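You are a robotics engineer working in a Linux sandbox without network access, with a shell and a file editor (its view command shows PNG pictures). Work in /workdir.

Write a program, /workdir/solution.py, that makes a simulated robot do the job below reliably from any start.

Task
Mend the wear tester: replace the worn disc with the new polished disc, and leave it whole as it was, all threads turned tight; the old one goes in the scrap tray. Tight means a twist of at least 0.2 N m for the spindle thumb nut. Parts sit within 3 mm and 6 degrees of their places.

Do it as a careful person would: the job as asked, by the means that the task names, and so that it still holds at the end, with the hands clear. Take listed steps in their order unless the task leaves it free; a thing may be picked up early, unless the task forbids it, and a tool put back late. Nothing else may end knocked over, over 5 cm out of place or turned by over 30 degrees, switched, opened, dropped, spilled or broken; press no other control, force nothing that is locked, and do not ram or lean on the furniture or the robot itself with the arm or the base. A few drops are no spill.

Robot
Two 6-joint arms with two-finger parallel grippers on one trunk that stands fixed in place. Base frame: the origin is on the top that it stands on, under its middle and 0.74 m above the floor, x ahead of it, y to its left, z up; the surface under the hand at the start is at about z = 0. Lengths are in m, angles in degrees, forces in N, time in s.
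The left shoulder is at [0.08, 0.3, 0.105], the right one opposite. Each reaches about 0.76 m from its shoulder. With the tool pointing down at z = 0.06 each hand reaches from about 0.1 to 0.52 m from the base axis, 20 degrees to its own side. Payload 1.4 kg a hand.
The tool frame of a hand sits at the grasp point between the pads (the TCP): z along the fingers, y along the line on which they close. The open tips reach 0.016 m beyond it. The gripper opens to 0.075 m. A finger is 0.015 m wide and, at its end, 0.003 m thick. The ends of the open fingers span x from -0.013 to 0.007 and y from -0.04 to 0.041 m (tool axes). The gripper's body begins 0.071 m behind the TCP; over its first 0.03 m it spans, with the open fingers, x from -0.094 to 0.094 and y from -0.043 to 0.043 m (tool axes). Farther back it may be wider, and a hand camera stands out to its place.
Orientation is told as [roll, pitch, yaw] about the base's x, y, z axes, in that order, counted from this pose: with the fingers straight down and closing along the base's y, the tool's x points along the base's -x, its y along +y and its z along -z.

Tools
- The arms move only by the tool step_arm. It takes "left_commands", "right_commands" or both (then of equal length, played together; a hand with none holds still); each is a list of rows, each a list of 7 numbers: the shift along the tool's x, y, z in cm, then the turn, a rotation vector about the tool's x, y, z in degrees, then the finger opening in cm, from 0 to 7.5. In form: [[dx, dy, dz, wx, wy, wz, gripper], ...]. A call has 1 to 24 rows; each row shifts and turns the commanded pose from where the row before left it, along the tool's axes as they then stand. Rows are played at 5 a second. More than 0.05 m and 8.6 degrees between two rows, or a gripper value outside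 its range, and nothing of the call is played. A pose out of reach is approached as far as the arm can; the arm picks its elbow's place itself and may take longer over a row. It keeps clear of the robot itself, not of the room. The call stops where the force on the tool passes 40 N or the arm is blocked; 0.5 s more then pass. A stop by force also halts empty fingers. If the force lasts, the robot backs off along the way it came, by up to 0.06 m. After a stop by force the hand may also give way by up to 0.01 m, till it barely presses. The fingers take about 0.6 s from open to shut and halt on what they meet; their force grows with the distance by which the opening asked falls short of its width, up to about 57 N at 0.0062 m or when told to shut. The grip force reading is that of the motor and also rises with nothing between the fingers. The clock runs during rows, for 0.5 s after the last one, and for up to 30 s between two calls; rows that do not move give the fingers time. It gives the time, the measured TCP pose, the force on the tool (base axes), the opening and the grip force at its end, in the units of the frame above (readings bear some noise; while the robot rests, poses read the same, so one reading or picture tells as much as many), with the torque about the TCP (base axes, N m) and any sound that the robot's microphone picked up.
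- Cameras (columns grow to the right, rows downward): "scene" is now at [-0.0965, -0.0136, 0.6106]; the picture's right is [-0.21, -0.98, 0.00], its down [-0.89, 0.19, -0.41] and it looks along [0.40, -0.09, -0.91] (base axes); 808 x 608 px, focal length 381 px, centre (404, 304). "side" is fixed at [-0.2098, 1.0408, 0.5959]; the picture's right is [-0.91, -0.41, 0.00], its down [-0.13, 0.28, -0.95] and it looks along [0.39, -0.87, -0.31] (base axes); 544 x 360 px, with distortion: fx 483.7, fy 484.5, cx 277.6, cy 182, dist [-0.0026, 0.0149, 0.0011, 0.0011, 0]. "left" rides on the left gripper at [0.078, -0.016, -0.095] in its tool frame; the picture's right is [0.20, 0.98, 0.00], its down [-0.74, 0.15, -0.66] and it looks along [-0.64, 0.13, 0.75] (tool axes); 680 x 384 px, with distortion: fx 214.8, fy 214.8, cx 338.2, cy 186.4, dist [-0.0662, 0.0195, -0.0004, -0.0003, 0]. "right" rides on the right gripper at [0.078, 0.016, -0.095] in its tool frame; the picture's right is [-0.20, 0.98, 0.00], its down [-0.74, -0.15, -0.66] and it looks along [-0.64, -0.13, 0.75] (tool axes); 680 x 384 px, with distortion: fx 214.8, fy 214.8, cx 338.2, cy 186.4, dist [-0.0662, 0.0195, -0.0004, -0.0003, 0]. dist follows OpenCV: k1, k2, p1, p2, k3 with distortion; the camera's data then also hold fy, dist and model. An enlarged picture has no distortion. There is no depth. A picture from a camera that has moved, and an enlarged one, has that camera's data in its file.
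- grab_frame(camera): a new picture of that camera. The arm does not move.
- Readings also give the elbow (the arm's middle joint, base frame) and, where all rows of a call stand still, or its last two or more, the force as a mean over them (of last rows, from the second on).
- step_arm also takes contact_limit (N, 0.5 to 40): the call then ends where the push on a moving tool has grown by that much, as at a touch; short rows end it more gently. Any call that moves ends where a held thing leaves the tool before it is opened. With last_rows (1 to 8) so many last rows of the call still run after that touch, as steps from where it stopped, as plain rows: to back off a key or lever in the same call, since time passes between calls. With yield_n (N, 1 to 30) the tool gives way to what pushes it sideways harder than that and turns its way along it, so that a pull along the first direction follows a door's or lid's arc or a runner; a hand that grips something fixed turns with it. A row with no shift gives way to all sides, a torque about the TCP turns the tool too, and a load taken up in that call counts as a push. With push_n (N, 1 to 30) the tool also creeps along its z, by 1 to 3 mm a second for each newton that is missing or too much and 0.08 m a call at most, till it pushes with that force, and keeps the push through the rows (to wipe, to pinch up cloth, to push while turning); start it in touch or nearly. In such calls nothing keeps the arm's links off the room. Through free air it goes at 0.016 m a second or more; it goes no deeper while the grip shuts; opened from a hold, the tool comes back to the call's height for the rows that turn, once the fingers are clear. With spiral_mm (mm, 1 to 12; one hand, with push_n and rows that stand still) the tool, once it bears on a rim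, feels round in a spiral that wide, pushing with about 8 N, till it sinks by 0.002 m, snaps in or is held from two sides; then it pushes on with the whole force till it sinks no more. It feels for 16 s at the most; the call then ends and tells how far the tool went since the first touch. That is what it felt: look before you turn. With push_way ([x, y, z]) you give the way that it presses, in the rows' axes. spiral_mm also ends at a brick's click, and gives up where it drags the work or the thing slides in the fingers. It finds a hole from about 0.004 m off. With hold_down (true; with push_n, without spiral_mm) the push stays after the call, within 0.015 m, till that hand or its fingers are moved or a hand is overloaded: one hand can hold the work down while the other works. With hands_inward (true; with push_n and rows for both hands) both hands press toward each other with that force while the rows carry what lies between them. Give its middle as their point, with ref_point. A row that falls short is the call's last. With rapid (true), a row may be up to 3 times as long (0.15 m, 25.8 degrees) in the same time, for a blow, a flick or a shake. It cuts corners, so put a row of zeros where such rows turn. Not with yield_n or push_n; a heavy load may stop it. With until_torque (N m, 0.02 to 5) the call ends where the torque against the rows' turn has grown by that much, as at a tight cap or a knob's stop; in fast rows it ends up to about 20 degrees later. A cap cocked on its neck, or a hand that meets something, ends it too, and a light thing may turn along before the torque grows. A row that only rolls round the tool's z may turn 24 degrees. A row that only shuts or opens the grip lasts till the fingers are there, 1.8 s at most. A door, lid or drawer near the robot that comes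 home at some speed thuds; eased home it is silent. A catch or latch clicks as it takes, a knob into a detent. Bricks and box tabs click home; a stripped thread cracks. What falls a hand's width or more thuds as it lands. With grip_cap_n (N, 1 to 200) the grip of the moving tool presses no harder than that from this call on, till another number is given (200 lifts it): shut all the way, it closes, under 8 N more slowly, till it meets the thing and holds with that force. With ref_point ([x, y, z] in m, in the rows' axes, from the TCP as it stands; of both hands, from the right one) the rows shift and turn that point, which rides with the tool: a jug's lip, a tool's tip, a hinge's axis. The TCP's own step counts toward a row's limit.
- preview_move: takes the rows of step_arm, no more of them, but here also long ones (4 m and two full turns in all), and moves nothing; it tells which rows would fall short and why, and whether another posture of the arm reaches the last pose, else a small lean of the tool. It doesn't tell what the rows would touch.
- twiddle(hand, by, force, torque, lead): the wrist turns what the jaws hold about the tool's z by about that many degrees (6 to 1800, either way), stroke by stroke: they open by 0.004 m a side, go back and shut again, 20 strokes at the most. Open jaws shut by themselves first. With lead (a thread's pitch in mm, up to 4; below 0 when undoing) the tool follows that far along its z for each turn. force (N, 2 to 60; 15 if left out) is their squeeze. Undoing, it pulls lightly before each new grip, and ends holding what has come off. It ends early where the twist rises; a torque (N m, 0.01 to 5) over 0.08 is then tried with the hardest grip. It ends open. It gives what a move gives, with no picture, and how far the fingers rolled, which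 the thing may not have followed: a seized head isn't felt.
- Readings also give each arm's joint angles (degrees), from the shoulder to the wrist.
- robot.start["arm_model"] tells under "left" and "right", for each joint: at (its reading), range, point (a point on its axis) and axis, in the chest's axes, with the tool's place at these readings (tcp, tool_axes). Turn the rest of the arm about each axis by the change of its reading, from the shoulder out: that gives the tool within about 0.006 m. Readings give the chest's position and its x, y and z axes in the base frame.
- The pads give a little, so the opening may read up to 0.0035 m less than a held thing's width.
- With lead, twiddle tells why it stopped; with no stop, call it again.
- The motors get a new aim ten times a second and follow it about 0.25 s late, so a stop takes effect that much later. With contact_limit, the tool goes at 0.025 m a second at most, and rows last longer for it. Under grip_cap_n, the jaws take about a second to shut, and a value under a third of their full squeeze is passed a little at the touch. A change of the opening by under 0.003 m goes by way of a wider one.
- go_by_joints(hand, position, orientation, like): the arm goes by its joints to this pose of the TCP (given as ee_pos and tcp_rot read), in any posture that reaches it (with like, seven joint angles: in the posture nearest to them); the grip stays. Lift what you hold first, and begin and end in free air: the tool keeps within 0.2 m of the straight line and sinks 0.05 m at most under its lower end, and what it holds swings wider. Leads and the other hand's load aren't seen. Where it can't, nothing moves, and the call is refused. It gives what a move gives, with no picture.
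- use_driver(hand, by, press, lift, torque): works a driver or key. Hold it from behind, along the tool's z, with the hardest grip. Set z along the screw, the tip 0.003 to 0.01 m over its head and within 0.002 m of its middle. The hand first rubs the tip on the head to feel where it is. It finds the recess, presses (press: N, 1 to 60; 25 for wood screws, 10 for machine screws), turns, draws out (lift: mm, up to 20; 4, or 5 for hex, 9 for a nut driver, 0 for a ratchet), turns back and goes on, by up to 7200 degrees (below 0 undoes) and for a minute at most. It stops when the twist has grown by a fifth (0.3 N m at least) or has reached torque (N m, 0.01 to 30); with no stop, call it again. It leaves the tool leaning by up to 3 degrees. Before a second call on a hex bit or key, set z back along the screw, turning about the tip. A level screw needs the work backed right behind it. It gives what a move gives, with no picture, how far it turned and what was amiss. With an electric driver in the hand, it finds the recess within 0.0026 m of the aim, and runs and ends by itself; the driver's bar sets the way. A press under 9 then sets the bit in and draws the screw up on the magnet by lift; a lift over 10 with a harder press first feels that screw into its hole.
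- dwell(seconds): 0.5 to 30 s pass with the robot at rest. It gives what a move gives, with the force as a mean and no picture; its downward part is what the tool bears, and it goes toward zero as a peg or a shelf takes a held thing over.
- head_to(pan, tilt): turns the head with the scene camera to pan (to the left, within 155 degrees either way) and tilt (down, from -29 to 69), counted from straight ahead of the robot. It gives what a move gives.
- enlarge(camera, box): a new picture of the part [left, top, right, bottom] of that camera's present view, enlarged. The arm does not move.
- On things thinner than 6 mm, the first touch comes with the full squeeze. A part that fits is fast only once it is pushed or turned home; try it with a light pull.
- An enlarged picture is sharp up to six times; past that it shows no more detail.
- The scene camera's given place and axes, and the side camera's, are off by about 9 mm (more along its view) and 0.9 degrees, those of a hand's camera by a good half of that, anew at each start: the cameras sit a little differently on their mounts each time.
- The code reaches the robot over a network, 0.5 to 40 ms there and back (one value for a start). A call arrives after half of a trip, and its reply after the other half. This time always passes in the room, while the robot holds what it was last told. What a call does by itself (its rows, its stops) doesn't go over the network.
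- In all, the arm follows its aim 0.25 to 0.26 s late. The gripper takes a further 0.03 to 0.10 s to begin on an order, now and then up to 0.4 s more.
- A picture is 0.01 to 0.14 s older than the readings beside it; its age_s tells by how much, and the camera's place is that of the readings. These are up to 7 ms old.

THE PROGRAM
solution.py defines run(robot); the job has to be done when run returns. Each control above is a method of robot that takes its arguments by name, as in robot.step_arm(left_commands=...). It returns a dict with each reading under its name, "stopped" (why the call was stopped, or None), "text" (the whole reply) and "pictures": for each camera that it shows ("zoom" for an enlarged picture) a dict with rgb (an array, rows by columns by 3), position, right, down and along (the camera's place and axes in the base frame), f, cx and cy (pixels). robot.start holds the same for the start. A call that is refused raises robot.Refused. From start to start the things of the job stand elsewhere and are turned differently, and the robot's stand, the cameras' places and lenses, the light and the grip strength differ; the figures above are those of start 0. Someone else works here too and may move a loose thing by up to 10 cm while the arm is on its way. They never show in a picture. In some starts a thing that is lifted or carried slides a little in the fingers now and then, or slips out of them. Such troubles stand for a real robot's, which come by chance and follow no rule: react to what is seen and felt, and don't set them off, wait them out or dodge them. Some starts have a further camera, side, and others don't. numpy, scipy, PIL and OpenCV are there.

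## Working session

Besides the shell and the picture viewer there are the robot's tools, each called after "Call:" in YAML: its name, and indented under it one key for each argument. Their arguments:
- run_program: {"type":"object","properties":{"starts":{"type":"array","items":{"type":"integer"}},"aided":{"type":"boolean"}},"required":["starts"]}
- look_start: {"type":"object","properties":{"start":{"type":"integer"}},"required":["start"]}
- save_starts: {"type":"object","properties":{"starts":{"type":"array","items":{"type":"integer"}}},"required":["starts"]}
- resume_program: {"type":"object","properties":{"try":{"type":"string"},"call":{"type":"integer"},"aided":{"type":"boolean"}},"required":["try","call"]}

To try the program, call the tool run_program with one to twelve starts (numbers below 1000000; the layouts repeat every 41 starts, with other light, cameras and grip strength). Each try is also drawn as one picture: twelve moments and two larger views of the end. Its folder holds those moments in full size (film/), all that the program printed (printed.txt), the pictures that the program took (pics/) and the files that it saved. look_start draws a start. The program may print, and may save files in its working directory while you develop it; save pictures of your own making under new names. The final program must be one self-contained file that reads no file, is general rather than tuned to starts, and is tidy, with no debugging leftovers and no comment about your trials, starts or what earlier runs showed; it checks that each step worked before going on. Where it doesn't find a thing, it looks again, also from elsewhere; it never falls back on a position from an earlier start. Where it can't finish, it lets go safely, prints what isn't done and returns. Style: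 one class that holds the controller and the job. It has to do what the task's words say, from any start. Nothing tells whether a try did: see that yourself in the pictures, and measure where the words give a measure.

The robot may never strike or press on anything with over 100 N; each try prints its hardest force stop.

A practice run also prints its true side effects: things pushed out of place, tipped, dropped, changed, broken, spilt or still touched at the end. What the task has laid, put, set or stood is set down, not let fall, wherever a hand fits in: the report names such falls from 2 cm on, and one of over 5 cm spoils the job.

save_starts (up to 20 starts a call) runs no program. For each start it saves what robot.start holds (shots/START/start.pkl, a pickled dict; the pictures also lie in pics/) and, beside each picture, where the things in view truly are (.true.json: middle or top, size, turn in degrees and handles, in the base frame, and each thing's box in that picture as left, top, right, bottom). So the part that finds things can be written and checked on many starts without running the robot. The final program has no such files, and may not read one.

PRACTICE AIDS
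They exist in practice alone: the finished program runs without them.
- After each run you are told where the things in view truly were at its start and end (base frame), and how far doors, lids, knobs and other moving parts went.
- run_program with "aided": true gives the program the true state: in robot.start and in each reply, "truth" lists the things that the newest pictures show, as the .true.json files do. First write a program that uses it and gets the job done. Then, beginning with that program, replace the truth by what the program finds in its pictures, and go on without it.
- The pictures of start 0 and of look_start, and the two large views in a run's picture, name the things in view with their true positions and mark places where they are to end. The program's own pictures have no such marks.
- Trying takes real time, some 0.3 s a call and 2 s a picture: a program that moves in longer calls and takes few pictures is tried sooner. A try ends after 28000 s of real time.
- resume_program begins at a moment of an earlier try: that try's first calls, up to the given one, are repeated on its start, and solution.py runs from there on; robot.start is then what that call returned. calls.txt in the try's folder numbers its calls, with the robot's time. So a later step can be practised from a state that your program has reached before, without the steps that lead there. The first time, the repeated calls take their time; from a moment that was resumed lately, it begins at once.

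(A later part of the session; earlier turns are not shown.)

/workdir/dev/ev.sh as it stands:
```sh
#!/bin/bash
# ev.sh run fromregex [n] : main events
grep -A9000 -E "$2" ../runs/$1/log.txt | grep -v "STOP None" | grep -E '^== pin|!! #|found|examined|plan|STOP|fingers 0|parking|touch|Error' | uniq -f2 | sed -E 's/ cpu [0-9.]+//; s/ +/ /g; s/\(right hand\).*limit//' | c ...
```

Call:
run_program:
  starts: [1,3,5,10,13,17,19,20,22,24,34,38]
  aided: true

```text
start 1: the program ran to its end; ended at 1847 s after 809 calls; force stops 0; side effects: wear old was dropped, not set down; picture: runs/041_start1/film.png
truly, at the start (base frame, m): wear tester base middle [0.325, -0.092, 0.055], turned -45.0 degrees; polished disc middle [0.428, -0.313, 0.02], turned -25.0 degrees; clamp washer middle [0.322, -0.081, 0.07], turned -45.0 degrees; pin bridge middle [0.327, -0.087, 0.105], turned -45.0 degrees; wear pin middle [0.338, -0.098, 0.117], turned -45.0 degrees; pin weight middle [0.338, -0.098, 0.148], turned -45.0 degrees; spindle thumb nut middle [0.322, -0.081, 0.081], turned -45.0 degrees; worn disc middle [0.322, -0.081, 0.062], turned -45.0 degrees; scrap tray floor top [0.227, 0.103, 0.004], turned -35.0 degrees; disc stand middle [0.428, -0.313, 0.012], turned -25.0 degrees; scrap tray middle [0.227, 0.103, 0.014], turned -35.0 degrees; leaflet middle [0.665, -0.106, 0.133], turned -45.0 degrees
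truly, at the end (base frame, m): wear tester base middle [0.325, -0.092, 0.055], turned -46.0 degrees; polished disc middle [0.428, -0.313, 0.02], turned -25.0 degrees; clamp washer middle [0.308, -0.276, 0.004], turned -80.0 degrees; pin bridge middle [0.167, -0.124, 0.012], turned 123.0 degrees; wear pin middle [0.046, -0.131, 0.01], turned 132.0 degrees; pin weight middle [0.309, -0.413, 0.012], turned -100.0 degrees; spindle thumb nut middle [0.378, -0.507, 0.008], turned 95.0 degrees; worn disc middle [0.241, 0.02, 0.004], turned 153.0 degrees; scrap tray floor top [0.213, 0.147, 0.004], turned -35.0 degrees; disc stand middle [0.428, -0.313, 0.012], turned -25.0 degrees; scrap tray middle [0.213, 0.147, 0.014], turned -35.0 degrees
Setback: the bridge slipped out of the fingers
Setback: the nut slipped out of the fingers
Setback: the nut is not where it was
Setback: the worn disc slipped out of the fingers
Setback: the worn disc is not where it was
Setback: the worn disc is not where it was
Setback: the worn disc is not where it was
Setback: the worn disc is not where it was
Setback: the worn disc is not where it was
Not done (the worn disc is nowhere to be seen): worn disc to tray; new disc to tester; washer to tester; nut to tester; bridge to tester; weight to pin
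calls 809 t 1846.8 cpu 967

start 3: the program ran to its end; ended at 716 s after 456 calls; force stops 0; side effects: none; picture: runs/041_start3/film.png
truly, at the start (base frame, m): wear tester base middle [0.342, -0.115, 0.055], turned -88.0 degrees; polished disc middle [0.528, -0.203, 0.02], turned -61.0 degrees; clamp washer middle [0.347, -0.105, 0.07], turned -88.0 degrees; pin bridge middle [0.347, -0.113, 0.105], turned -88.0 degrees; wear pin middle [0.348, -0.128, 0.117], turned -88.0 degrees; pin weight middle [0.348, -0.128, 0.148], turned -88.0 degrees; spindle thumb nut middle [0.347, -0.105, 0.081], turned -88.0 degrees; worn disc middle [0.347, -0.105, 0.062], turned -88.0 degrees; scrap tray floor top [0.27, 0.113, 0.004], turned -50.0 degrees; disc stand middle [0.528, -0.203, 0.012], turned -61.0 degrees; scrap tray middle [0.27, 0.113, 0.014], turned -50.0 degrees; leaflet middle [0.597, -0.02, 0.133], turned -44.0 degrees
truly, at the end (base frame, m): wear tester base middle [0.342, -0.115, 0.055], turned -88.0 degrees; polished disc middle [0.347, -0.105, 0.062], turned 22.0 degrees; clamp washer middle [0.347, -0.105, 0.07], turned -82.0 degrees; pin bridge middle [0.348, -0.113, 0.105], turned -88.0 degrees; wear pin middle [0.348, -0.129, 0.117], turned -88.0 degrees; pin weight middle [0.349, -0.129, 0.148], turned -128.0 degrees; spindle thumb nut middle [0.347, -0.105, 0.081], turned 75.0 degrees; worn disc middle [0.273, 0.116, 0.008], turned -51.0 degrees; scrap tray floor top [0.27, 0.113, 0.004], turned -50.0 degrees; scrap tray middle [0.27, 0.113, 0.014], turned -50.0 degrees
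Setback: the weight slipped out of the fingers
Setback: the bridge slipped out of the fingers
Setback: the new disc did not go home
Setback: the washer slipped out of the fingers
Setback: the weight slipped out of the fingers
calls 456 t 715.6 cpu 101

start 5: the program ran to its end; ended at 1184 s after 634 calls; force stops 0; side effects: none; picture: runs/041_start5/film.png
truly, at the start (base frame, m): wear tester base middle [0.244, -0.066, 0.055], turned -122.0 degrees; polished disc middle [0.224, -0.291, 0.02], turned -76.0 degrees; clamp washer middle [0.253, -0.061, 0.07], turned -122.0 degrees; pin bridge middle [0.249, -0.067, 0.105], turned -122.0 degrees; wear pin middle [0.241, -0.08, 0.117], turned -122.0 degrees; pin weight middle [0.241, -0.08, 0.148], turned -122.0 degrees; spindle thumb nut middle [0.253, -0.061, 0.081], turned -122.0 degrees; worn disc middle [0.253, -0.061, 0.062], turned -122.0 degrees; scrap tray floor top [0.369, 0.264, 0.004], turned -57.0 degrees; leaflet middle [0.499, -0.257, 0.133], turned -84.0 degrees; scrap tray middle [0.369, 0.264, 0.014], turned -57.0 degrees; disc stand middle [0.224, -0.291, 0.012], turned -76.0 degrees
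truly, at the end (base frame, m): wear tester base middle [0.243, -0.067, 0.055], turned -122.0 degrees; polished disc middle [0.253, -0.06, 0.062], turned 26.0 degrees; clamp washer middle [0.253, -0.061, 0.07], turned -152.0 degrees; pin bridge middle [0.249, -0.067, 0.105], turned -122.0 degrees; wear pin middle [0.241, -0.08, 0.117], turned -122.0 degrees; pin weight middle [0.242, -0.079, 0.148], turned -151.0 degrees; spindle thumb nut middle [0.253, -0.061, 0.081], turned 33.0 degrees; worn disc middle [0.374, 0.266, 0.008], turned -100.0 degrees; scrap tray floor top [0.369, 0.264, 0.004], turned -57.0 degrees; disc stand middle [0.222, -0.291, 0.012], turned -76.0 degrees; scrap tray middle [0.369, 0.264, 0.014], turned -57.0 degrees; yellow exposure panel middle [0.236, -0.793, 0.068], turned -90.0 degrees; purple exposure panel middle [0.308, -0.793, 0.068], turned -90.0 degrees; leaflet middle [0.499, -0.257, 0.133], turned -84.0 degrees; green exposure panel middle [0.236, -0.855, 0.068], turned -90.0 degrees; red exposure panel middle [0.308, -0.855, 0.068], turned -90.0 degrees
Setback: the washer slipped out of the fingers
Setback: the worn disc slipped out of the fingers
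Setback: the new disc slipped out of the fingers
Setback: the washer is not where it was
Setback: the nut slipped out of the fingers
calls 634 t 1184.2 cpu 356

start 10: the program ran to its end; ended at 737 s after 462 calls; force stops 0; side effects: none; picture: runs/041_start10/film.png
truly, at the start (base frame, m): wear tester base middle [0.339, -0.107, 0.055], turned -71.0 degrees; polished disc middle [0.333, -0.346, 0.02], turned -57.0 degrees; clamp washer middle [0.341, -0.096, 0.07], turned -71.0 degrees; pin bridge middle [0.343, -0.103, 0.105], turned -71.0 degrees; wear pin middle [0.348, -0.117, 0.117], turned -71.0 degrees; pin weight middle [0.348, -0.117, 0.148], turned -71.0 degrees; spindle thumb nut middle [0.341, -0.096, 0.081], turned -71.0 degrees; worn disc middle [0.341, -0.096, 0.062], turned -71.0 degrees; scrap tray floor top [0.389, 0.166, 0.004], turned -100.0 degrees; disc stand middle [0.333, -0.346, 0.012], turned -57.0 degrees; scrap tray middle [0.389, 0.166, 0.014], turned -100.0 degrees; leaflet middle [0.565, -0.39, 0.133], turned -95.0 degrees
truly, at the end (base frame, m): wear tester base middle [0.339, -0.107, 0.055], turned -71.0 degrees; polished disc middle [0.34, -0.096, 0.062], turned 40.0 degrees; clamp washer middle [0.341, -0.096, 0.07], turned -53.0 degrees; pin bridge middle [0.344, -0.103, 0.105], turned -71.0 degrees; wear pin middle [0.349, -0.118, 0.117], turned -71.0 degrees; pin weight middle [0.349, -0.118, 0.148], turned -96.0 degrees; spindle thumb nut middle [0.34, -0.096, 0.081], turned 41.0 degrees; worn disc middle [0.387, 0.161, 0.008], turned -98.0 degrees; scrap tray floor top [0.389, 0.166, 0.004], turned -100.0 degrees; disc stand middle [0.331, -0.345, 0.012], turned -57.0 degrees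; scrap tray middle [0.389, 0.166, 0.014], turned -100.0 degrees; leaflet middle [0.565, -0.39, 0.133], turned -95.0 degrees; purple exposure panel middle [0.308, -0.843, 0.068], turned -90.0 degrees
Setback: the washer slipped out of the fingers
Setback: the washer slipped out of the fingers
Setback: the nut slipped out of the fingers
Setback: the weight slipped out of the fingers
calls 462 t 736.7 cpu 114

start 13: the program ran to its end; ended at 818 s after 519 calls; force stops 0; side effects: none; picture: runs/041_start13/film.png
truly, at the start (base frame, m): wear tester base middle [0.249, -0.167, 0.055], turned -136.0 degrees; polished disc middle [0.183, -0.37, 0.02], turned -85.0 degrees; clamp washer middle [0.26, -0.163, 0.07], turned -136.0 degrees; pin bridge middle [0.254, -0.169, 0.105], turned -136.0 degrees; wear pin middle [0.243, -0.179, 0.117], turned -136.0 degrees; pin weight middle [0.243, -0.179, 0.148], turned -136.0 degrees; spindle thumb nut middle [0.26, -0.163, 0.081], turned -136.0 degrees; worn disc middle [0.26, -0.163, 0.062], turned -136.0 degrees; scrap tray floor top [0.24, 0.149, 0.004], turned -62.0 degrees; leaflet middle [0.503, -0.42, 0.133], turned -90.0 degrees; scrap tray middle [0.24, 0.149, 0.014], turned -62.0 degrees; disc stand middle [0.183, -0.37, 0.012], turned -85.0 degrees
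truly, at the end (base frame, m): wear tester base middle [0.249, -0.167, 0.055], turned -136.0 degrees; polished disc middle [0.26, -0.163, 0.062], turned -137.0 degrees; clamp washer middle [0.26, -0.163, 0.07], turned 29.0 degrees; pin bridge middle [0.254, -0.169, 0.105], turned -136.0 degrees; wear pin middle [0.243, -0.18, 0.117], turned -139.0 degrees; pin weight middle [0.244, -0.18, 0.148], turned -156.0 degrees; spindle thumb nut middle [0.26, -0.163, 0.081], turned -165.0 degrees; worn disc middle [0.243, 0.147, 0.008], turned -92.0 degrees; scrap tray floor top [0.241, 0.149, 0.004], turned -62.0 degrees; disc stand middle [0.208, -0.388, 0.012], turned -86.0 degrees; leaflet middle [0.503, -0.42, 0.133], turned -90.0 degrees; scrap tray middle [0.241, 0.149, 0.014], turned -62.0 degrees
Setback: the weight slipped out of the fingers
Setback: the washer slipped out of the fingers
Setback: the new disc slipped out of the fingers
Setback: the new disc did not go home
Setback: the bridge did not go home
Setback: the bridge did not go home
Setback: the weight slipped out of the fingers
calls 519 t 818.3 cpu 125

start 17: the program ran to its end; ended at 1247 s after 635 calls; force stops 0; side effects: none; picture: runs/041_start17/film.png
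truly, at the start (base frame, m): wear tester base middle [0.217, -0.116, 0.055], turned -108.0 degrees; polished disc middle [0.222, -0.308, 0.02], turned -81.0 degrees; clamp washer middle [0.225, -0.108, 0.07], turned -108.0 degrees; pin bridge middle [0.222, -0.116, 0.105], turned -108.0 degrees; wear pin middle [0.217, -0.13, 0.117], turned -108.0 degrees; pin weight middle [0.217, -0.13, 0.148], turned -108.0 degrees; spindle thumb nut middle [0.225, -0.108, 0.081], turned -108.0 degrees; worn disc middle [0.225, -0.108, 0.062], turned -108.0 degrees; scrap tray floor top [0.394, 0.11, 0.004], turned -86.0 degrees; leaflet middle [0.542, -0.432, 0.133], turned -80.0 degrees; disc stand middle [0.222, -0.308, 0.012], turned -81.0 degrees; scrap tray middle [0.394, 0.11, 0.014], turned -86.0 degrees
truly, at the end (base frame, m): wear tester base middle [0.217, -0.116, 0.055], turned -108.0 degrees; polished disc middle [0.224, -0.108, 0.062], turned -79.0 degrees; clamp washer middle [0.224, -0.108, 0.07], turned -127.0 degrees; pin bridge middle [0.222, -0.116, 0.105], turned -108.0 degrees; wear pin middle [0.218, -0.13, 0.117], turned -108.0 degrees; pin weight middle [0.219, -0.129, 0.148], turned -118.0 degrees; spindle thumb nut middle [0.225, -0.108, 0.081], turned 25.0 degrees; worn disc middle [0.393, 0.111, 0.008], turned -86.0 degrees; scrap tray floor top [0.394, 0.11, 0.004], turned -86.0 degrees; disc stand middle [0.221, -0.308, 0.012], turned -81.0 degrees; leaflet middle [0.542, -0.432, 0.133], turned -80.0 degrees
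Setback: the bridge slipped out of the fingers
Setback: the nut slipped out of the fingers
Setback: the washer is not where it was
Setback: the washer slipped out of the fingers
Setback: the nut slipped out of the fingers
calls 635 t 1247.1 cpu 416

start 19: the program ran to its end; ended at 798 s after 468 calls; force stops 0; side effects: none; picture: runs/041_start19/film.png
truly, at the start (base frame, m): wear tester base middle [0.293, -0.119, 0.055], turned -49.0 degrees; polished disc middle [0.363, -0.377, 0.02], turned -76.0 degrees; clamp washer middle [0.29, -0.109, 0.07], turned -49.0 degrees; pin bridge middle [0.295, -0.115, 0.105], turned -49.0 degrees; wear pin middle [0.305, -0.126, 0.117], turned -49.0 degrees; pin weight middle [0.305, -0.126, 0.148], turned -49.0 degrees; spindle thumb nut middle [0.29, -0.109, 0.081], turned -49.0 degrees; worn disc middle [0.29, -0.109, 0.062], turned -49.0 degrees; scrap tray floor top [0.471, 0.098, 0.004], turned -88.0 degrees; disc stand middle [0.363, -0.377, 0.012], turned -76.0 degrees; leaflet middle [0.562, -0.342, 0.133], turned -89.0 degrees; scrap tray middle [0.471, 0.098, 0.014], turned -88.0 degrees
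truly, at the end (base frame, m): wear tester base middle [0.293, -0.119, 0.055], turned -49.0 degrees; polished disc middle [0.29, -0.108, 0.062], turned -69.0 degrees; clamp washer middle [0.289, -0.108, 0.07], turned -48.0 degrees; pin bridge middle [0.295, -0.114, 0.105], turned -49.0 degrees; wear pin middle [0.305, -0.126, 0.117], turned -50.0 degrees; pin weight middle [0.306, -0.126, 0.148], turned -31.0 degrees; spindle thumb nut middle [0.29, -0.109, 0.081], turned -15.0 degrees; worn disc middle [0.471, 0.099, 0.008], turned 3.0 degrees; scrap tray floor top [0.471, 0.098, 0.004], turned -88.0 degrees; disc stand middle [0.36, -0.376, 0.012], turned -76.0 degrees; leaflet middle [0.562, -0.342, 0.133], turned -89.0 degrees
Setback: the new disc slipped out of the fingers
Setback: the washer slipped out of the fingers
Setback: the nut slipped out of the fingers
Setback: the bridge slipped out of the fingers
calls 468 t 797.6 cpu 139

start 20: the program ran to its end; ended at 798 s after 458 calls; force stops 0; side effects: none; picture: runs/041_start20/film.png
truly, at the start (base frame, m): wear tester base middle [0.197, 0.0, 0.055], turned -68.0 degrees; polished disc middle [0.306, -0.283, 0.02], turned -96.0 degrees; clamp washer middle [0.198, 0.012, 0.07], turned -68.0 degrees; pin bridge middle [0.201, 0.004, 0.105], turned -68.0 degrees; wear pin middle [0.207, -0.01, 0.117], turned -68.0 degrees; pin weight middle [0.207, -0.01, 0.148], turned -68.0 degrees; spindle thumb nut middle [0.198, 0.012, 0.081], turned -68.0 degrees; worn disc middle [0.198, 0.012, 0.062], turned -68.0 degrees; scrap tray floor top [0.347, 0.264, 0.004], turned -72.0 degrees; scrap tray middle [0.347, 0.264, 0.014], turned -72.0 degrees; disc stand middle [0.306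, -0.283, 0.012], turned -96.0 degrees; leaflet middle [0.562, -0.335, 0.133], turned -94.0 degrees
truly, at the end (base frame, m): wear tester base middle [0.197, 0.0, 0.055], turned -68.0 degrees; polished disc middle [0.198, 0.011, 0.062], turned -8.0 degrees; clamp washer middle [0.198, 0.012, 0.07], turned -67.0 degrees; pin bridge middle [0.201, 0.004, 0.105], turned -67.0 degrees; wear pin middle [0.207, -0.01, 0.117], turned -74.0 degrees; pin weight middle [0.208, -0.011, 0.148], turned -64.0 degrees; spindle thumb nut middle [0.198, 0.012, 0.081], turned -38.0 degrees; worn disc middle [0.348, 0.267, 0.008], turned -23.0 degrees; scrap tray floor top [0.347, 0.265, 0.004], turned -72.0 degrees; disc stand middle [0.303, -0.283, 0.012], turned -96.0 degrees; scrap tray middle [0.347, 0.265, 0.014], turned -72.0 degrees; yellow exposure panel middle [0.236, -0.793, 0.068], turned -90.0 degrees; purple exposure panel middle [0.308, -0.793, 0.068], turned -90.0 degrees; leaflet middle [0.562, -0.335, 0.133], turned -94.0 degrees; green exposure panel middle [0.236, -0.855, 0.068], turned -90.0 degrees; red exposure panel middle [0.308, -0.855, 0.068], turned -90.0 degrees
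Setback: the nut slipped out of the fingers
Setback: the worn disc slipped out of the fingers
Setback: the new disc slipped out of the fingers
Setback: the bridge slipped out of the fingers
calls 458 t 797.7 cpu 130

start 22: the program ran to its end; ended at 2240 s after 1111 calls; force stops 0; side effects: none; picture: runs/041_start22/film.png
truly, at the start (base frame, m): wear tester base middle [0.179, -0.111, 0.055], turned -79.0 degrees; polished disc middle [0.293, -0.404, 0.02], turned -114.0 degrees; clamp washer middle [0.182, -0.101, 0.07], turned -79.0 degrees; pin bridge middle [0.183, -0.109, 0.105], turned -79.0 degrees; wear pin middle [0.186, -0.123, 0.117], turned -79.0 degrees; pin weight middle [0.186, -0.123, 0.148], turned -79.0 degrees; spindle thumb nut middle [0.182, -0.101, 0.081], turned -79.0 degrees; worn disc middle [0.182, -0.101, 0.062], turned -79.0 degrees; scrap tray floor top [0.468, 0.07, 0.004], turned -89.0 degrees; leaflet middle [0.533, -0.348, 0.133], turned -84.0 degrees; disc stand middle [0.293, -0.404, 0.012], turned -114.0 degrees; scrap tray middle [0.468, 0.07, 0.014], turned -89.0 degrees
truly, at the end (base frame, m): wear tester base middle [0.179, -0.111, 0.055], turned -79.0 degrees; polished disc middle [0.182, -0.101, 0.062], turned 36.0 degrees; clamp washer middle [0.182, -0.101, 0.07], turned -80.0 degrees; pin bridge middle [0.183, -0.109, 0.105], turned -80.0 degrees; wear pin middle [0.187, -0.124, 0.117], turned -78.0 degrees; pin weight middle [0.187, -0.125, 0.148], turned -110.0 degrees; spindle thumb nut middle [0.182, -0.101, 0.081], turned 92.0 degrees; worn disc middle [0.467, 0.072, 0.008], turned -78.0 degrees; scrap tray floor top [0.468, 0.07, 0.004], turned -89.0 degrees; disc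 stand middle [0.294, -0.404, 0.012], turned -114.0 degrees; leaflet middle [0.533, -0.348, 0.133], turned -84.0 degrees
Setback: the washer slipped out of the fingers
Setback: the worn disc slipped out of the fingers
Setback: the worn disc is not where it was
Setback: the worn disc is not where it was
Setback: the worn disc is not where it was
Setback: the worn disc is not where it was
Setback: the new disc slipped out of the fingers
Setback: the weight slipped out of the fingers
calls 1111 t 2240.3 cpu 1033

start 24: the program ran to its end; ended at 1646 s after 670 calls; force stops 0; side effects: none; picture: runs/041_start24/film.png
truly, at the start (base frame, m): wear tester base middle [0.28, -0.113, 0.055], turned -81.0 degrees; polished disc middle [0.261, -0.308, 0.02], turned -97.0 degrees; clamp washer middle [0.283, -0.102, 0.07], turned -81.0 degrees; pin bridge middle [0.285, -0.11, 0.105], turned -81.0 degrees; wear pin middle [0.287, -0.125, 0.117], turned -81.0 degrees; pin weight middle [0.287, -0.125, 0.148], turned -81.0 degrees; spindle thumb nut middle [0.283, -0.102, 0.081], turned -81.0 degrees; worn disc middle [0.283, -0.102, 0.062], turned -81.0 degrees; scrap tray floor top [0.334, 0.152, 0.004], turned -78.0 degrees; leaflet middle [0.515, -0.268, 0.133], turned -101.0 degrees; disc stand middle [0.261, -0.308, 0.012], turned -97.0 degrees; scrap tray middle [0.334, 0.152, 0.014], turned -78.0 degrees
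truly, at the end (base frame, m): wear tester base middle [0.28, -0.113, 0.055], turned -81.0 degrees; polished disc middle [0.283, -0.101, 0.062], turned -87.0 degrees; clamp washer middle [0.283, -0.102, 0.07], turned -91.0 degrees; pin bridge middle [0.285, -0.11, 0.105], turned -81.0 degrees; wear pin middle [0.287, -0.125, 0.117], turned 128.0 degrees; pin weight middle [0.287, -0.126, 0.148], turned -80.0 degrees; spindle thumb nut middle [0.283, -0.102, 0.081], turned 78.0 degrees; worn disc middle [0.34, 0.154, 0.008], turned -59.0 degrees; scrap tray floor top [0.335, 0.152, 0.004], turned -78.0 degrees; disc stand middle [0.272, -0.31, 0.012], turned -97.0 degrees; leaflet middle [0.515, -0.268, 0.133], turned -101.0 degrees; scrap tray middle [0.335, 0.152, 0.014], turned -78.0 degrees
Setback: the bridge slipped out of the fingers
Setback: the pin is not where it was
Setback: the worn disc slipped out of the fingers
Setback: the new disc slipped out of the fingers
Setback: the bridge slipped out of the fingers
calls 670 t 1646.2 cpu 741

start 34: the program ran to its end; ended at 757 s after 476 calls; force stops 0; side effects: none; picture: runs/041_start34/film.png
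truly, at the start (base frame, m): wear tester base middle [0.236, -0.14, 0.055], turned -38.0 degrees; polished disc middle [0.208, -0.376, 0.02], turned -88.0 degrees; clamp washer middle [0.231, -0.13, 0.07], turned -38.0 degrees; pin bridge middle [0.238, -0.135, 0.105], turned -38.0 degrees; wear pin middle [0.25, -0.144, 0.117], turned -38.0 degrees; pin weight middle [0.25, -0.144, 0.148], turned -38.0 degrees; spindle thumb nut middle [0.231, -0.13, 0.081], turned -38.0 degrees; worn disc middle [0.231, -0.13, 0.062], turned -38.0 degrees; scrap tray floor top [0.304, 0.135, 0.004], turned -59.0 degrees; leaflet middle [0.497, -0.421, 0.133], turned -92.0 degrees; scrap tray middle [0.304, 0.135, 0.014], turned -59.0 degrees; disc stand middle [0.208, -0.376, 0.012], turned -88.0 degrees
truly, at the end (base frame, m): wear tester base middle [0.236, -0.14, 0.055], turned -38.0 degrees; polished disc middle [0.232, -0.13, 0.062], turned 2.0 degrees; clamp washer middle [0.231, -0.131, 0.07], turned -37.0 degrees; pin bridge middle [0.237, -0.135, 0.105], turned -37.0 degrees; wear pin middle [0.249, -0.144, 0.117], turned -35.0 degrees; pin weight middle [0.248, -0.145, 0.148], turned -43.0 degrees; spindle thumb nut middle [0.231, -0.13, 0.081], turned 126.0 degrees; worn disc middle [0.306, 0.129, 0.008], turned 33.0 degrees; scrap tray floor top [0.305, 0.128, 0.004], turned -58.0 degrees; disc stand middle [0.206, -0.374, 0.012], turned -88.0 degrees; leaflet middle [0.497, -0.421, 0.133], turned -92.0 degrees; scrap tray middle [0.305, 0.128, 0.014], turned -58.0 degrees
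Setback: the weight slipped out of the fingers
Setback: the washer slipped out of the fingers
Setback: the new disc slipped out of the fingers
Setback: the weight slipped out of the fingers
calls 476 t 756.7 cpu 99

start 38: the program ran to its end; ended at 1035 s after 587 calls; force stops 0; side effects: wear weight was dropped, not set down; wear new was dropped, not set down; wear bridge was dropped, not set down; picture: runs/041_start38/film.png
truly, at the start (base frame, m): wear tester base middle [0.23, -0.039, 0.055], turned -97.0 degrees; polished disc middle [0.295, -0.273, 0.02], turned -110.0 degrees; clamp washer middle [0.236, -0.029, 0.07], turned -97.0 degrees; pin bridge middle [0.235, -0.037, 0.105], turned -97.0 degrees; wear pin middle [0.233, -0.052, 0.117], turned -97.0 degrees; pin weight middle [0.233, -0.052, 0.148], turned -97.0 degrees; spindle thumb nut middle [0.236, -0.029, 0.081], turned -97.0 degrees; worn disc middle [0.236, -0.029, 0.062], turned -97.0 degrees; scrap tray floor top [0.485, 0.159, 0.004], turned -75.0 degrees; leaflet middle [0.534, -0.32, 0.133], turned -93.0 degrees; disc stand middle [0.295, -0.273, 0.012], turned -110.0 degrees; scrap tray middle [0.485, 0.159, 0.014], turned -75.0 degrees
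truly, at the end (base frame, m): wear tester base middle [0.23, -0.039, 0.055], turned -97.0 degrees; polished disc middle [0.236, -0.029, 0.062], turned -32.0 degrees; clamp washer middle [0.236, -0.029, 0.07], turned -108.0 degrees; pin bridge middle [0.235, -0.038, 0.105], turned -98.0 degrees; wear pin middle [0.232, -0.053, 0.117], turned -102.0 degrees; pin weight middle [0.233, -0.054, 0.148], turned -142.0 degrees; spindle thumb nut middle [0.236, -0.029, 0.081], turned 81.0 degrees; worn disc middle [0.486, 0.159, 0.008], turned -65.0 degrees; scrap tray floor top [0.485, 0.159, 0.004], turned -75.0 degrees; disc stand middle [0.292, -0.274, 0.012], turned -109.0 degrees; leaflet middle [0.534, -0.32, 0.133], turned -93.0 degrees; purple exposure panel middle [0.308, -0.793, 0.068], turned -90.0 degrees; scrap tray middle [0.485, 0.159, 0.014], turned -75.0 degrees
Setback: the weight slipped out of the fingers
Setback: the nut slipped out of the fingers
Setback: the new disc slipped out of the fingers
Setback: the new disc is not where it was
Setback: the nut did not catch the thread
Setback: the bridge slipped out of the fingers
calls 587 t 1035.0 cpu 221
```

```bash
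cd /workdir/dev; grep -E "^==|TEST DROP|touch high|found|^!! #" ../runs/041_start38/log.txt | sed -E 's/off\[.*//' | cut -c1-130 | tr '\n' ';' | sed 's/  */ /g'; echo; echo; W=165 ./ev.sh 041_start1 "TEST DROP .'worn" 60 | grep -v "examined None" | head -36
```

```text
 #3 found tester table mid [ 0.226 -0.02 0.022] tilt 0 yaw -98 | truth [0.23, -0.039, 0.055] tilt 0 yaw -97.0; #5 found stand table mid [ 0.283 -0.264 0.008] tilt 0 yaw 70 | truth [0.295, -0.273, 0.012] tilt 0 yaw -110.0; #7 found tray table mid [0.475 0.166 0.014] tilt 0 yaw 15 | truth [0.485, 0.159, 0.014] tilt 0 yaw -75.0;== weight -> table #16 t=27.6;!! TEST DROP ('weight', 'table') #27;!! #28 the weight slipped out of the fingers;== weight -> table #30 t=51.1; #50 found weight table mid [ 0.387 -0.243 0.024] tilt 90 yaw 158 | truth [0.395, -0.246, 0.024] tilt 90 yaw -22.0; #68 touch high -3.5 ;== bridge -> table #72 t=125.9; #92 touch high -0.2 ;== nut -> table #95 t=175.1;!! TEST DROP ('nut', 'table') #182;!! #183 the nut slipped out of the fingers;== nut -> table #185 t=318.6; #196 found nut table mid [ 0.195 -0.077 0.049] tilt 180 yaw -1 | truth [0.205, -0.086, 0.052] tilt 180 yaw -141.0; #214 touch high -3.0 ; #241 touch high 2.1 ;== washer -> table #248 t=466.0; #265 touch high -4.2 ;== worn disc -> tray #268 t=501.1; #287 touch high 1.9 ;== new disc -> tester #291 t=536.7;!! TEST DROP ('new disc', 'tester') #302;!! #303 the new disc slipped out of the fingers;== new disc -> tester #305 t=565.3; #318 found new disc table mid [ 0.283 -0.176 0.004] tilt 0 yaw -90 | truth [0.293, -0.185, 0.004] tilt 0 yaw -90.0;!! #320 the new disc is not where it was;== new disc -> tester #322 t=601.5; #335 found new disc table mid [ 0.364 -0.19 0.004] tilt 0 yaw 0 | truth [0.373, -0.197, 0.004] tilt 0 yaw -74.0;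 #353 touch high 2.1 ;== washer -> tester #357 t=653.0; #378 touch high -0.4 ;== nut -> tester #382 t=691.1;!! #417 the nut did not catch the thread;== nut -> tester #418 t=741.2;== bridge -> tester #503 t=873.0;!! TEST DROP ('bridge', 'tester') #515;!! #516 the bridge slipped out of the fingers;== bridge -> tester #518 t=904.6; #531 found bridge table mid [ 0.127 -0.559 0.006] tilt 0 yaw 134 | truth [0.134, -0.542, 0.012] tilt 0 yaw 134.0; #534 found pin bridge mid [ 0.115 -0.549 0.063] tilt 1 yaw 129 | truth [0.124, -0.532, 0.051] tilt 1 yaw 128.0; #555 touch high 0.3 ;== weight -> pin #560 t=994.6; #581 touch high 0.8 ;

!! #291 the worn disc slipped out of the fingers
 #384 examined mid [0.262 0.011 0.029] tilt 90 yaw -136 sh 0.85 sc 13.6 True | truth [0.244, 0.038, 0.018] tilt 150 yaw 140.0
 #384 found worn disc table mid [0.262 0.011 0.029] tilt 90 yaw -136 | truth [0.244, 0.038, 0.018] tilt 150 yaw 140.0
 plan merit -11.6 left [-55 348 34 -40 -6 17] w 58 down 12->0
!! #389 the worn disc is not where it was
 #421 examined mid [0.232 0.042 0.017] tilt 28 yaw -80 sh 0.79 sc 13.7 True | truth [0.244, 0.038, 0.018] tilt 150 yaw 140.0
 #421 found worn disc table mid [0.232 0.042 0.017] tilt 28 yaw -80 | truth [0.244, 0.038, 0.018] tilt 150 yaw 140.0
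 plan merit 9.6 right [ 63 383 24 -7 -11 -98] w 58 down 0->0
 #429 fingers 0 gap 4.2 force 54.0 F[-12.6, -5.3, 20.1]
!! #429 the worn disc is not where it was
 #451 examined mid [0.231 0.042 0.017] tilt 28 yaw -80 sh 0.76 sc 11.1 True | truth [0.244, 0.038, 0.018] tilt 150 yaw 140.0
 #451 found worn disc table mid [0.231 0.042 0.017] tilt 28 yaw -80 | truth [0.244, 0.038, 0.018] tilt 150 yaw 140.0
 plan merit 8.8 right [ 64 381 23 -6 -20 -98] w 58 down 6->0
 #459 fingers 0 gap 49.8 force 54.1 F[0.0, 3.8, 10.0]
!! #459 the worn disc is not where it was
 #481 examined mid [0.232 0.041 0.015] tilt 25 yaw -81 sh 0.90 sc 12.7 True | truth [0.244, 0.038, 0.018] tilt 150 yaw 140.0
 #481 found worn disc table mid [0.232 0.041 0.015] tilt 25 yaw -81 | truth [0.244, 0.038, 0.018] tilt 150 yaw 140.0
 plan merit 9.1 right [ 64 381 23 -5 -20 -100] w 58 down 4->0
 #490 fingers 0 gap 0.5 force 54.2 F[-11.9, -4.9, 16.7]
!! #490 the worn disc is not where it was
 #506 examined mid [0.226 0.034 0.004] tilt 0 yaw -0 sh 0.67 sc 2.9 False | truth [0.238, 0.028, 0.004] tilt 180 yaw 153.0
 #584 examined mid [0.251 0.026 0.029] tilt 90 yaw 31 sh 0.53 sc 2.6 False | truth [0.238, 0.028, 0.004] tilt 180 yaw 153.0
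 #641 found worn disc table mid [0.226 0.034 0.004] tilt 0 yaw -0 | truth [0.238, 0.028, 0.004] tilt 180 yaw 153.0
 plan merit 8.6 left [-58 310 18 -17 2 7] w 58 down 0->0
 #652 fingers 0 gap 0.1 force 37.6 F[-0.2, -0.3, 7.5]
!! #652 the worn disc is not where it was
 #806 found worn disc lost mid [0.225 0.066 0.004] tilt 0 yaw -0 | truth [0.241, 0.02, 0.004] tilt 180 yaw 153.0
```

```bash
cd /workdir/dev; W=165 ./ev.sh 041_start22 "TEST DROP .'worn" 70 | grep -v "examined None" | head -32
```

```text
!! #203 the worn disc slipped out of the fingers
 #285 examined mid [ 0.181 -0.113 0.073] tilt 25 yaw -177 sh 0.51 sc 9.3 False | truth [0.179, -0.094, 0.082] tilt 50 yaw -88.0
 #323 found worn disc table mid [ 0.181 -0.113 0.073] tilt 25 yaw -177 | truth [0.179, -0.094, 0.082] tilt 50 yaw -88.0
 plan merit 10.5 right [ 57 222 80 -6 -8 -39] w 58 down 0->0
!! #327 the worn disc is not where it was
 #407 examined mid [ 0.185 -0.097 0.087] tilt 90 yaw -5 sh 0.47 sc 2.7 False | truth [0.179, -0.094, 0.082] tilt 50 yaw -88.0
 #446 found worn disc table mid [ 0.185 -0.097 0.087] tilt 90 yaw -5 | truth [0.179, -0.094, 0.082] tilt 50 yaw -88.0
 plan merit 7.2 left [-72 412 92 -36 -14 -18] w 58 down 12->0
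 #459 fingers 0 gap 15.3 force 50.0 F[1.6, -1.7, 1.3]
!! #459 the worn disc is not where it was
 #591 examined mid [ 0.191 -0.111 0.057] tilt 22 yaw -178 sh 0.46 sc 4.0 False | truth [0.175, -0.097, 0.086] tilt 90 yaw -109.0
 #591 found worn disc table mid [ 0.191 -0.111 0.057] tilt 22 yaw -178 | truth [0.175, -0.097, 0.086] tilt 90 yaw -109.0
 plan merit 9.4 right [ 55 230 64 4 9 -52] w 58 down 0->0
!! #594 the worn disc is not where it was
 #663 examined mid [ 0.195 -0.093 0.071] tilt 90 yaw -94 sh 0.47 sc 2.5 False | truth [0.175, -0.097, 0.086] tilt 90 yaw -109.0
 #682 examined mid [ 0.125 -0.153 0.029] tilt 90 yaw -79 sh 0.47 sc 7.4 False | truth [0.175, -0.097, 0.086] tilt 90 yaw -109.0
 #727 found worn disc table mid [ 0.125 -0.153 0.029] tilt 90 yaw -79 | truth [0.175, -0.097, 0.086] tilt 90 yaw -109.0
 plan merit -16.1 right [ 67 162 35 13 -8 123] w 58 down 44->0
!! #729 the worn disc is not where it was
 #824 examined mid [ 0.18 -0.103 0.087] tilt 90 yaw -109 sh 0.76 sc 19.0 True | truth [0.175, -0.097, 0.086] tilt 90 yaw -109.0
 #824 found worn disc table mid [ 0.18 -0.103 0.087] tilt 90 yaw -109 | truth [0.175, -0.097, 0.086] tilt 90 yaw -109.0
 plan merit 7.7 right [ 59 229 93 -21 -25 -77] w 58 down 20->0
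 #832 fingers 0 gap 57.5 force 49.8 F[0.6, -0.7, 0.0]
 parking [ 64 497 19 -8 41 -102] 20->0
 #842 touch high 7.7 off[-0.4 0.1 8.3|-0.0 0.1 -0.4]
 #846 examined mid [0.276 0.149 0.004] tilt 0 yaw -90 sh 0.90 sc 8.6 True | truth [0.27, 0.149, 0.004] tilt 0 yaw -67.0
 plan merit 9.4 left [-35 262 18 -10 -1 -5] w 58 down 0->0
 #857 fingers 0 gap 56.9 force 49.5 F[0.2, -0.9, 5.5]
 #869 touch high 0.9 off[-2.7 0.6 1.5|-0.2 -0.4 -0.2]
 plan merit 9.6 right [-23 261 30 -15 0 0] w 58 down 0->0
 #881 fingers 0 gap 57.4 force 50.1 F[0.5, -1.1, 0.8]
!! #885 the new disc slipped out of the fingers
```

```bash
cd /workdir; ls dev; wc -l dev/p*.py; cat dev/build.sh
```

```text
G.pkl
GF.pkl
GF2.pkl
all0.png
all1.png
ba.py
ba0.py
bak
bak22
bak25
bak27
bak29
bak32
bak35
bak38
build.sh
chk.py
e1.py
e2.py
e3.py
e_10.py
e_11.py
e_12.py
e_13.py
e_14.py
e_15.py
e_16.py
e_17.py
e_18.py
e_3.py
e_4.py
e_5.py
e_6.py
e_7.py
e_8.py
e_9.py
e_big.py
e_big2.py
ed.py
ev.sh
fing0.py
fing1.py
geo.py
hook.py
kin.py
layouts.json
lg.sh
load.py
m.png
mk.sh
mkplan.py
mo.py
mosaic.py
off.py
p1_math.py
p2_shapes.py
p3_vision.py
p4_things.py
p5_arms.py
p6_table.py
p7_job.py
prog.py
refit.py
sf.py
sm.py
t1.py
t10.py
t11.py
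t12.py
t13.py
t14.py
t2.py
t20.py
t21.py
t22.py
t23.py
t24.py
t25.py
t26.py
t27.py
t28.py
t3.py
t30.py
t31.py
t32.py
t33.py
t34.py
t35.py
t36.py
t37.py
t38.py
t4.py
t40.py
t41.py
t42.py
t43.py
t44.py
t45.py
t46.py
t47.py
t48.py
t49.py
t5.py
t50.py
t51.py
t52.py
t53.py
t6.py
t7.py
t8.py
t9.py
tplan.py
tu.py
tv.py
tw.py
tx.py
vis0.py
x_nut.py
x_nut2.py
x_prev.py
x_sp.py
   104 dev/p1_math.py
    81 dev/p2_shapes.py
   228 dev/p3_vision.py
   242 dev/p4_things.py
    72 dev/p5_arms.py
   164 dev/p6_table.py
  1141 dev/p7_job.py
  2032 dev/prog.py
  4064 total
#!/bin/bash
# build.sh            -> solution.py with the dev hook; build.sh final -> without; extra args: python lines appended
cd /workdir/dev; cat p1_math.py p2_shapes.py p3_vision.py p4_things.py p5_arms.py p6_table.py p7_job.py > /workdir/dev/prog.py
if [ "$1" = final ]; then cp prog.py ../solution.py; else cat prog.py hook.py > ../solution.py; for l in "$@"; do echo "$l" >> ../solution.py; done; fi
python3 -m py_compile ../solution.py
```

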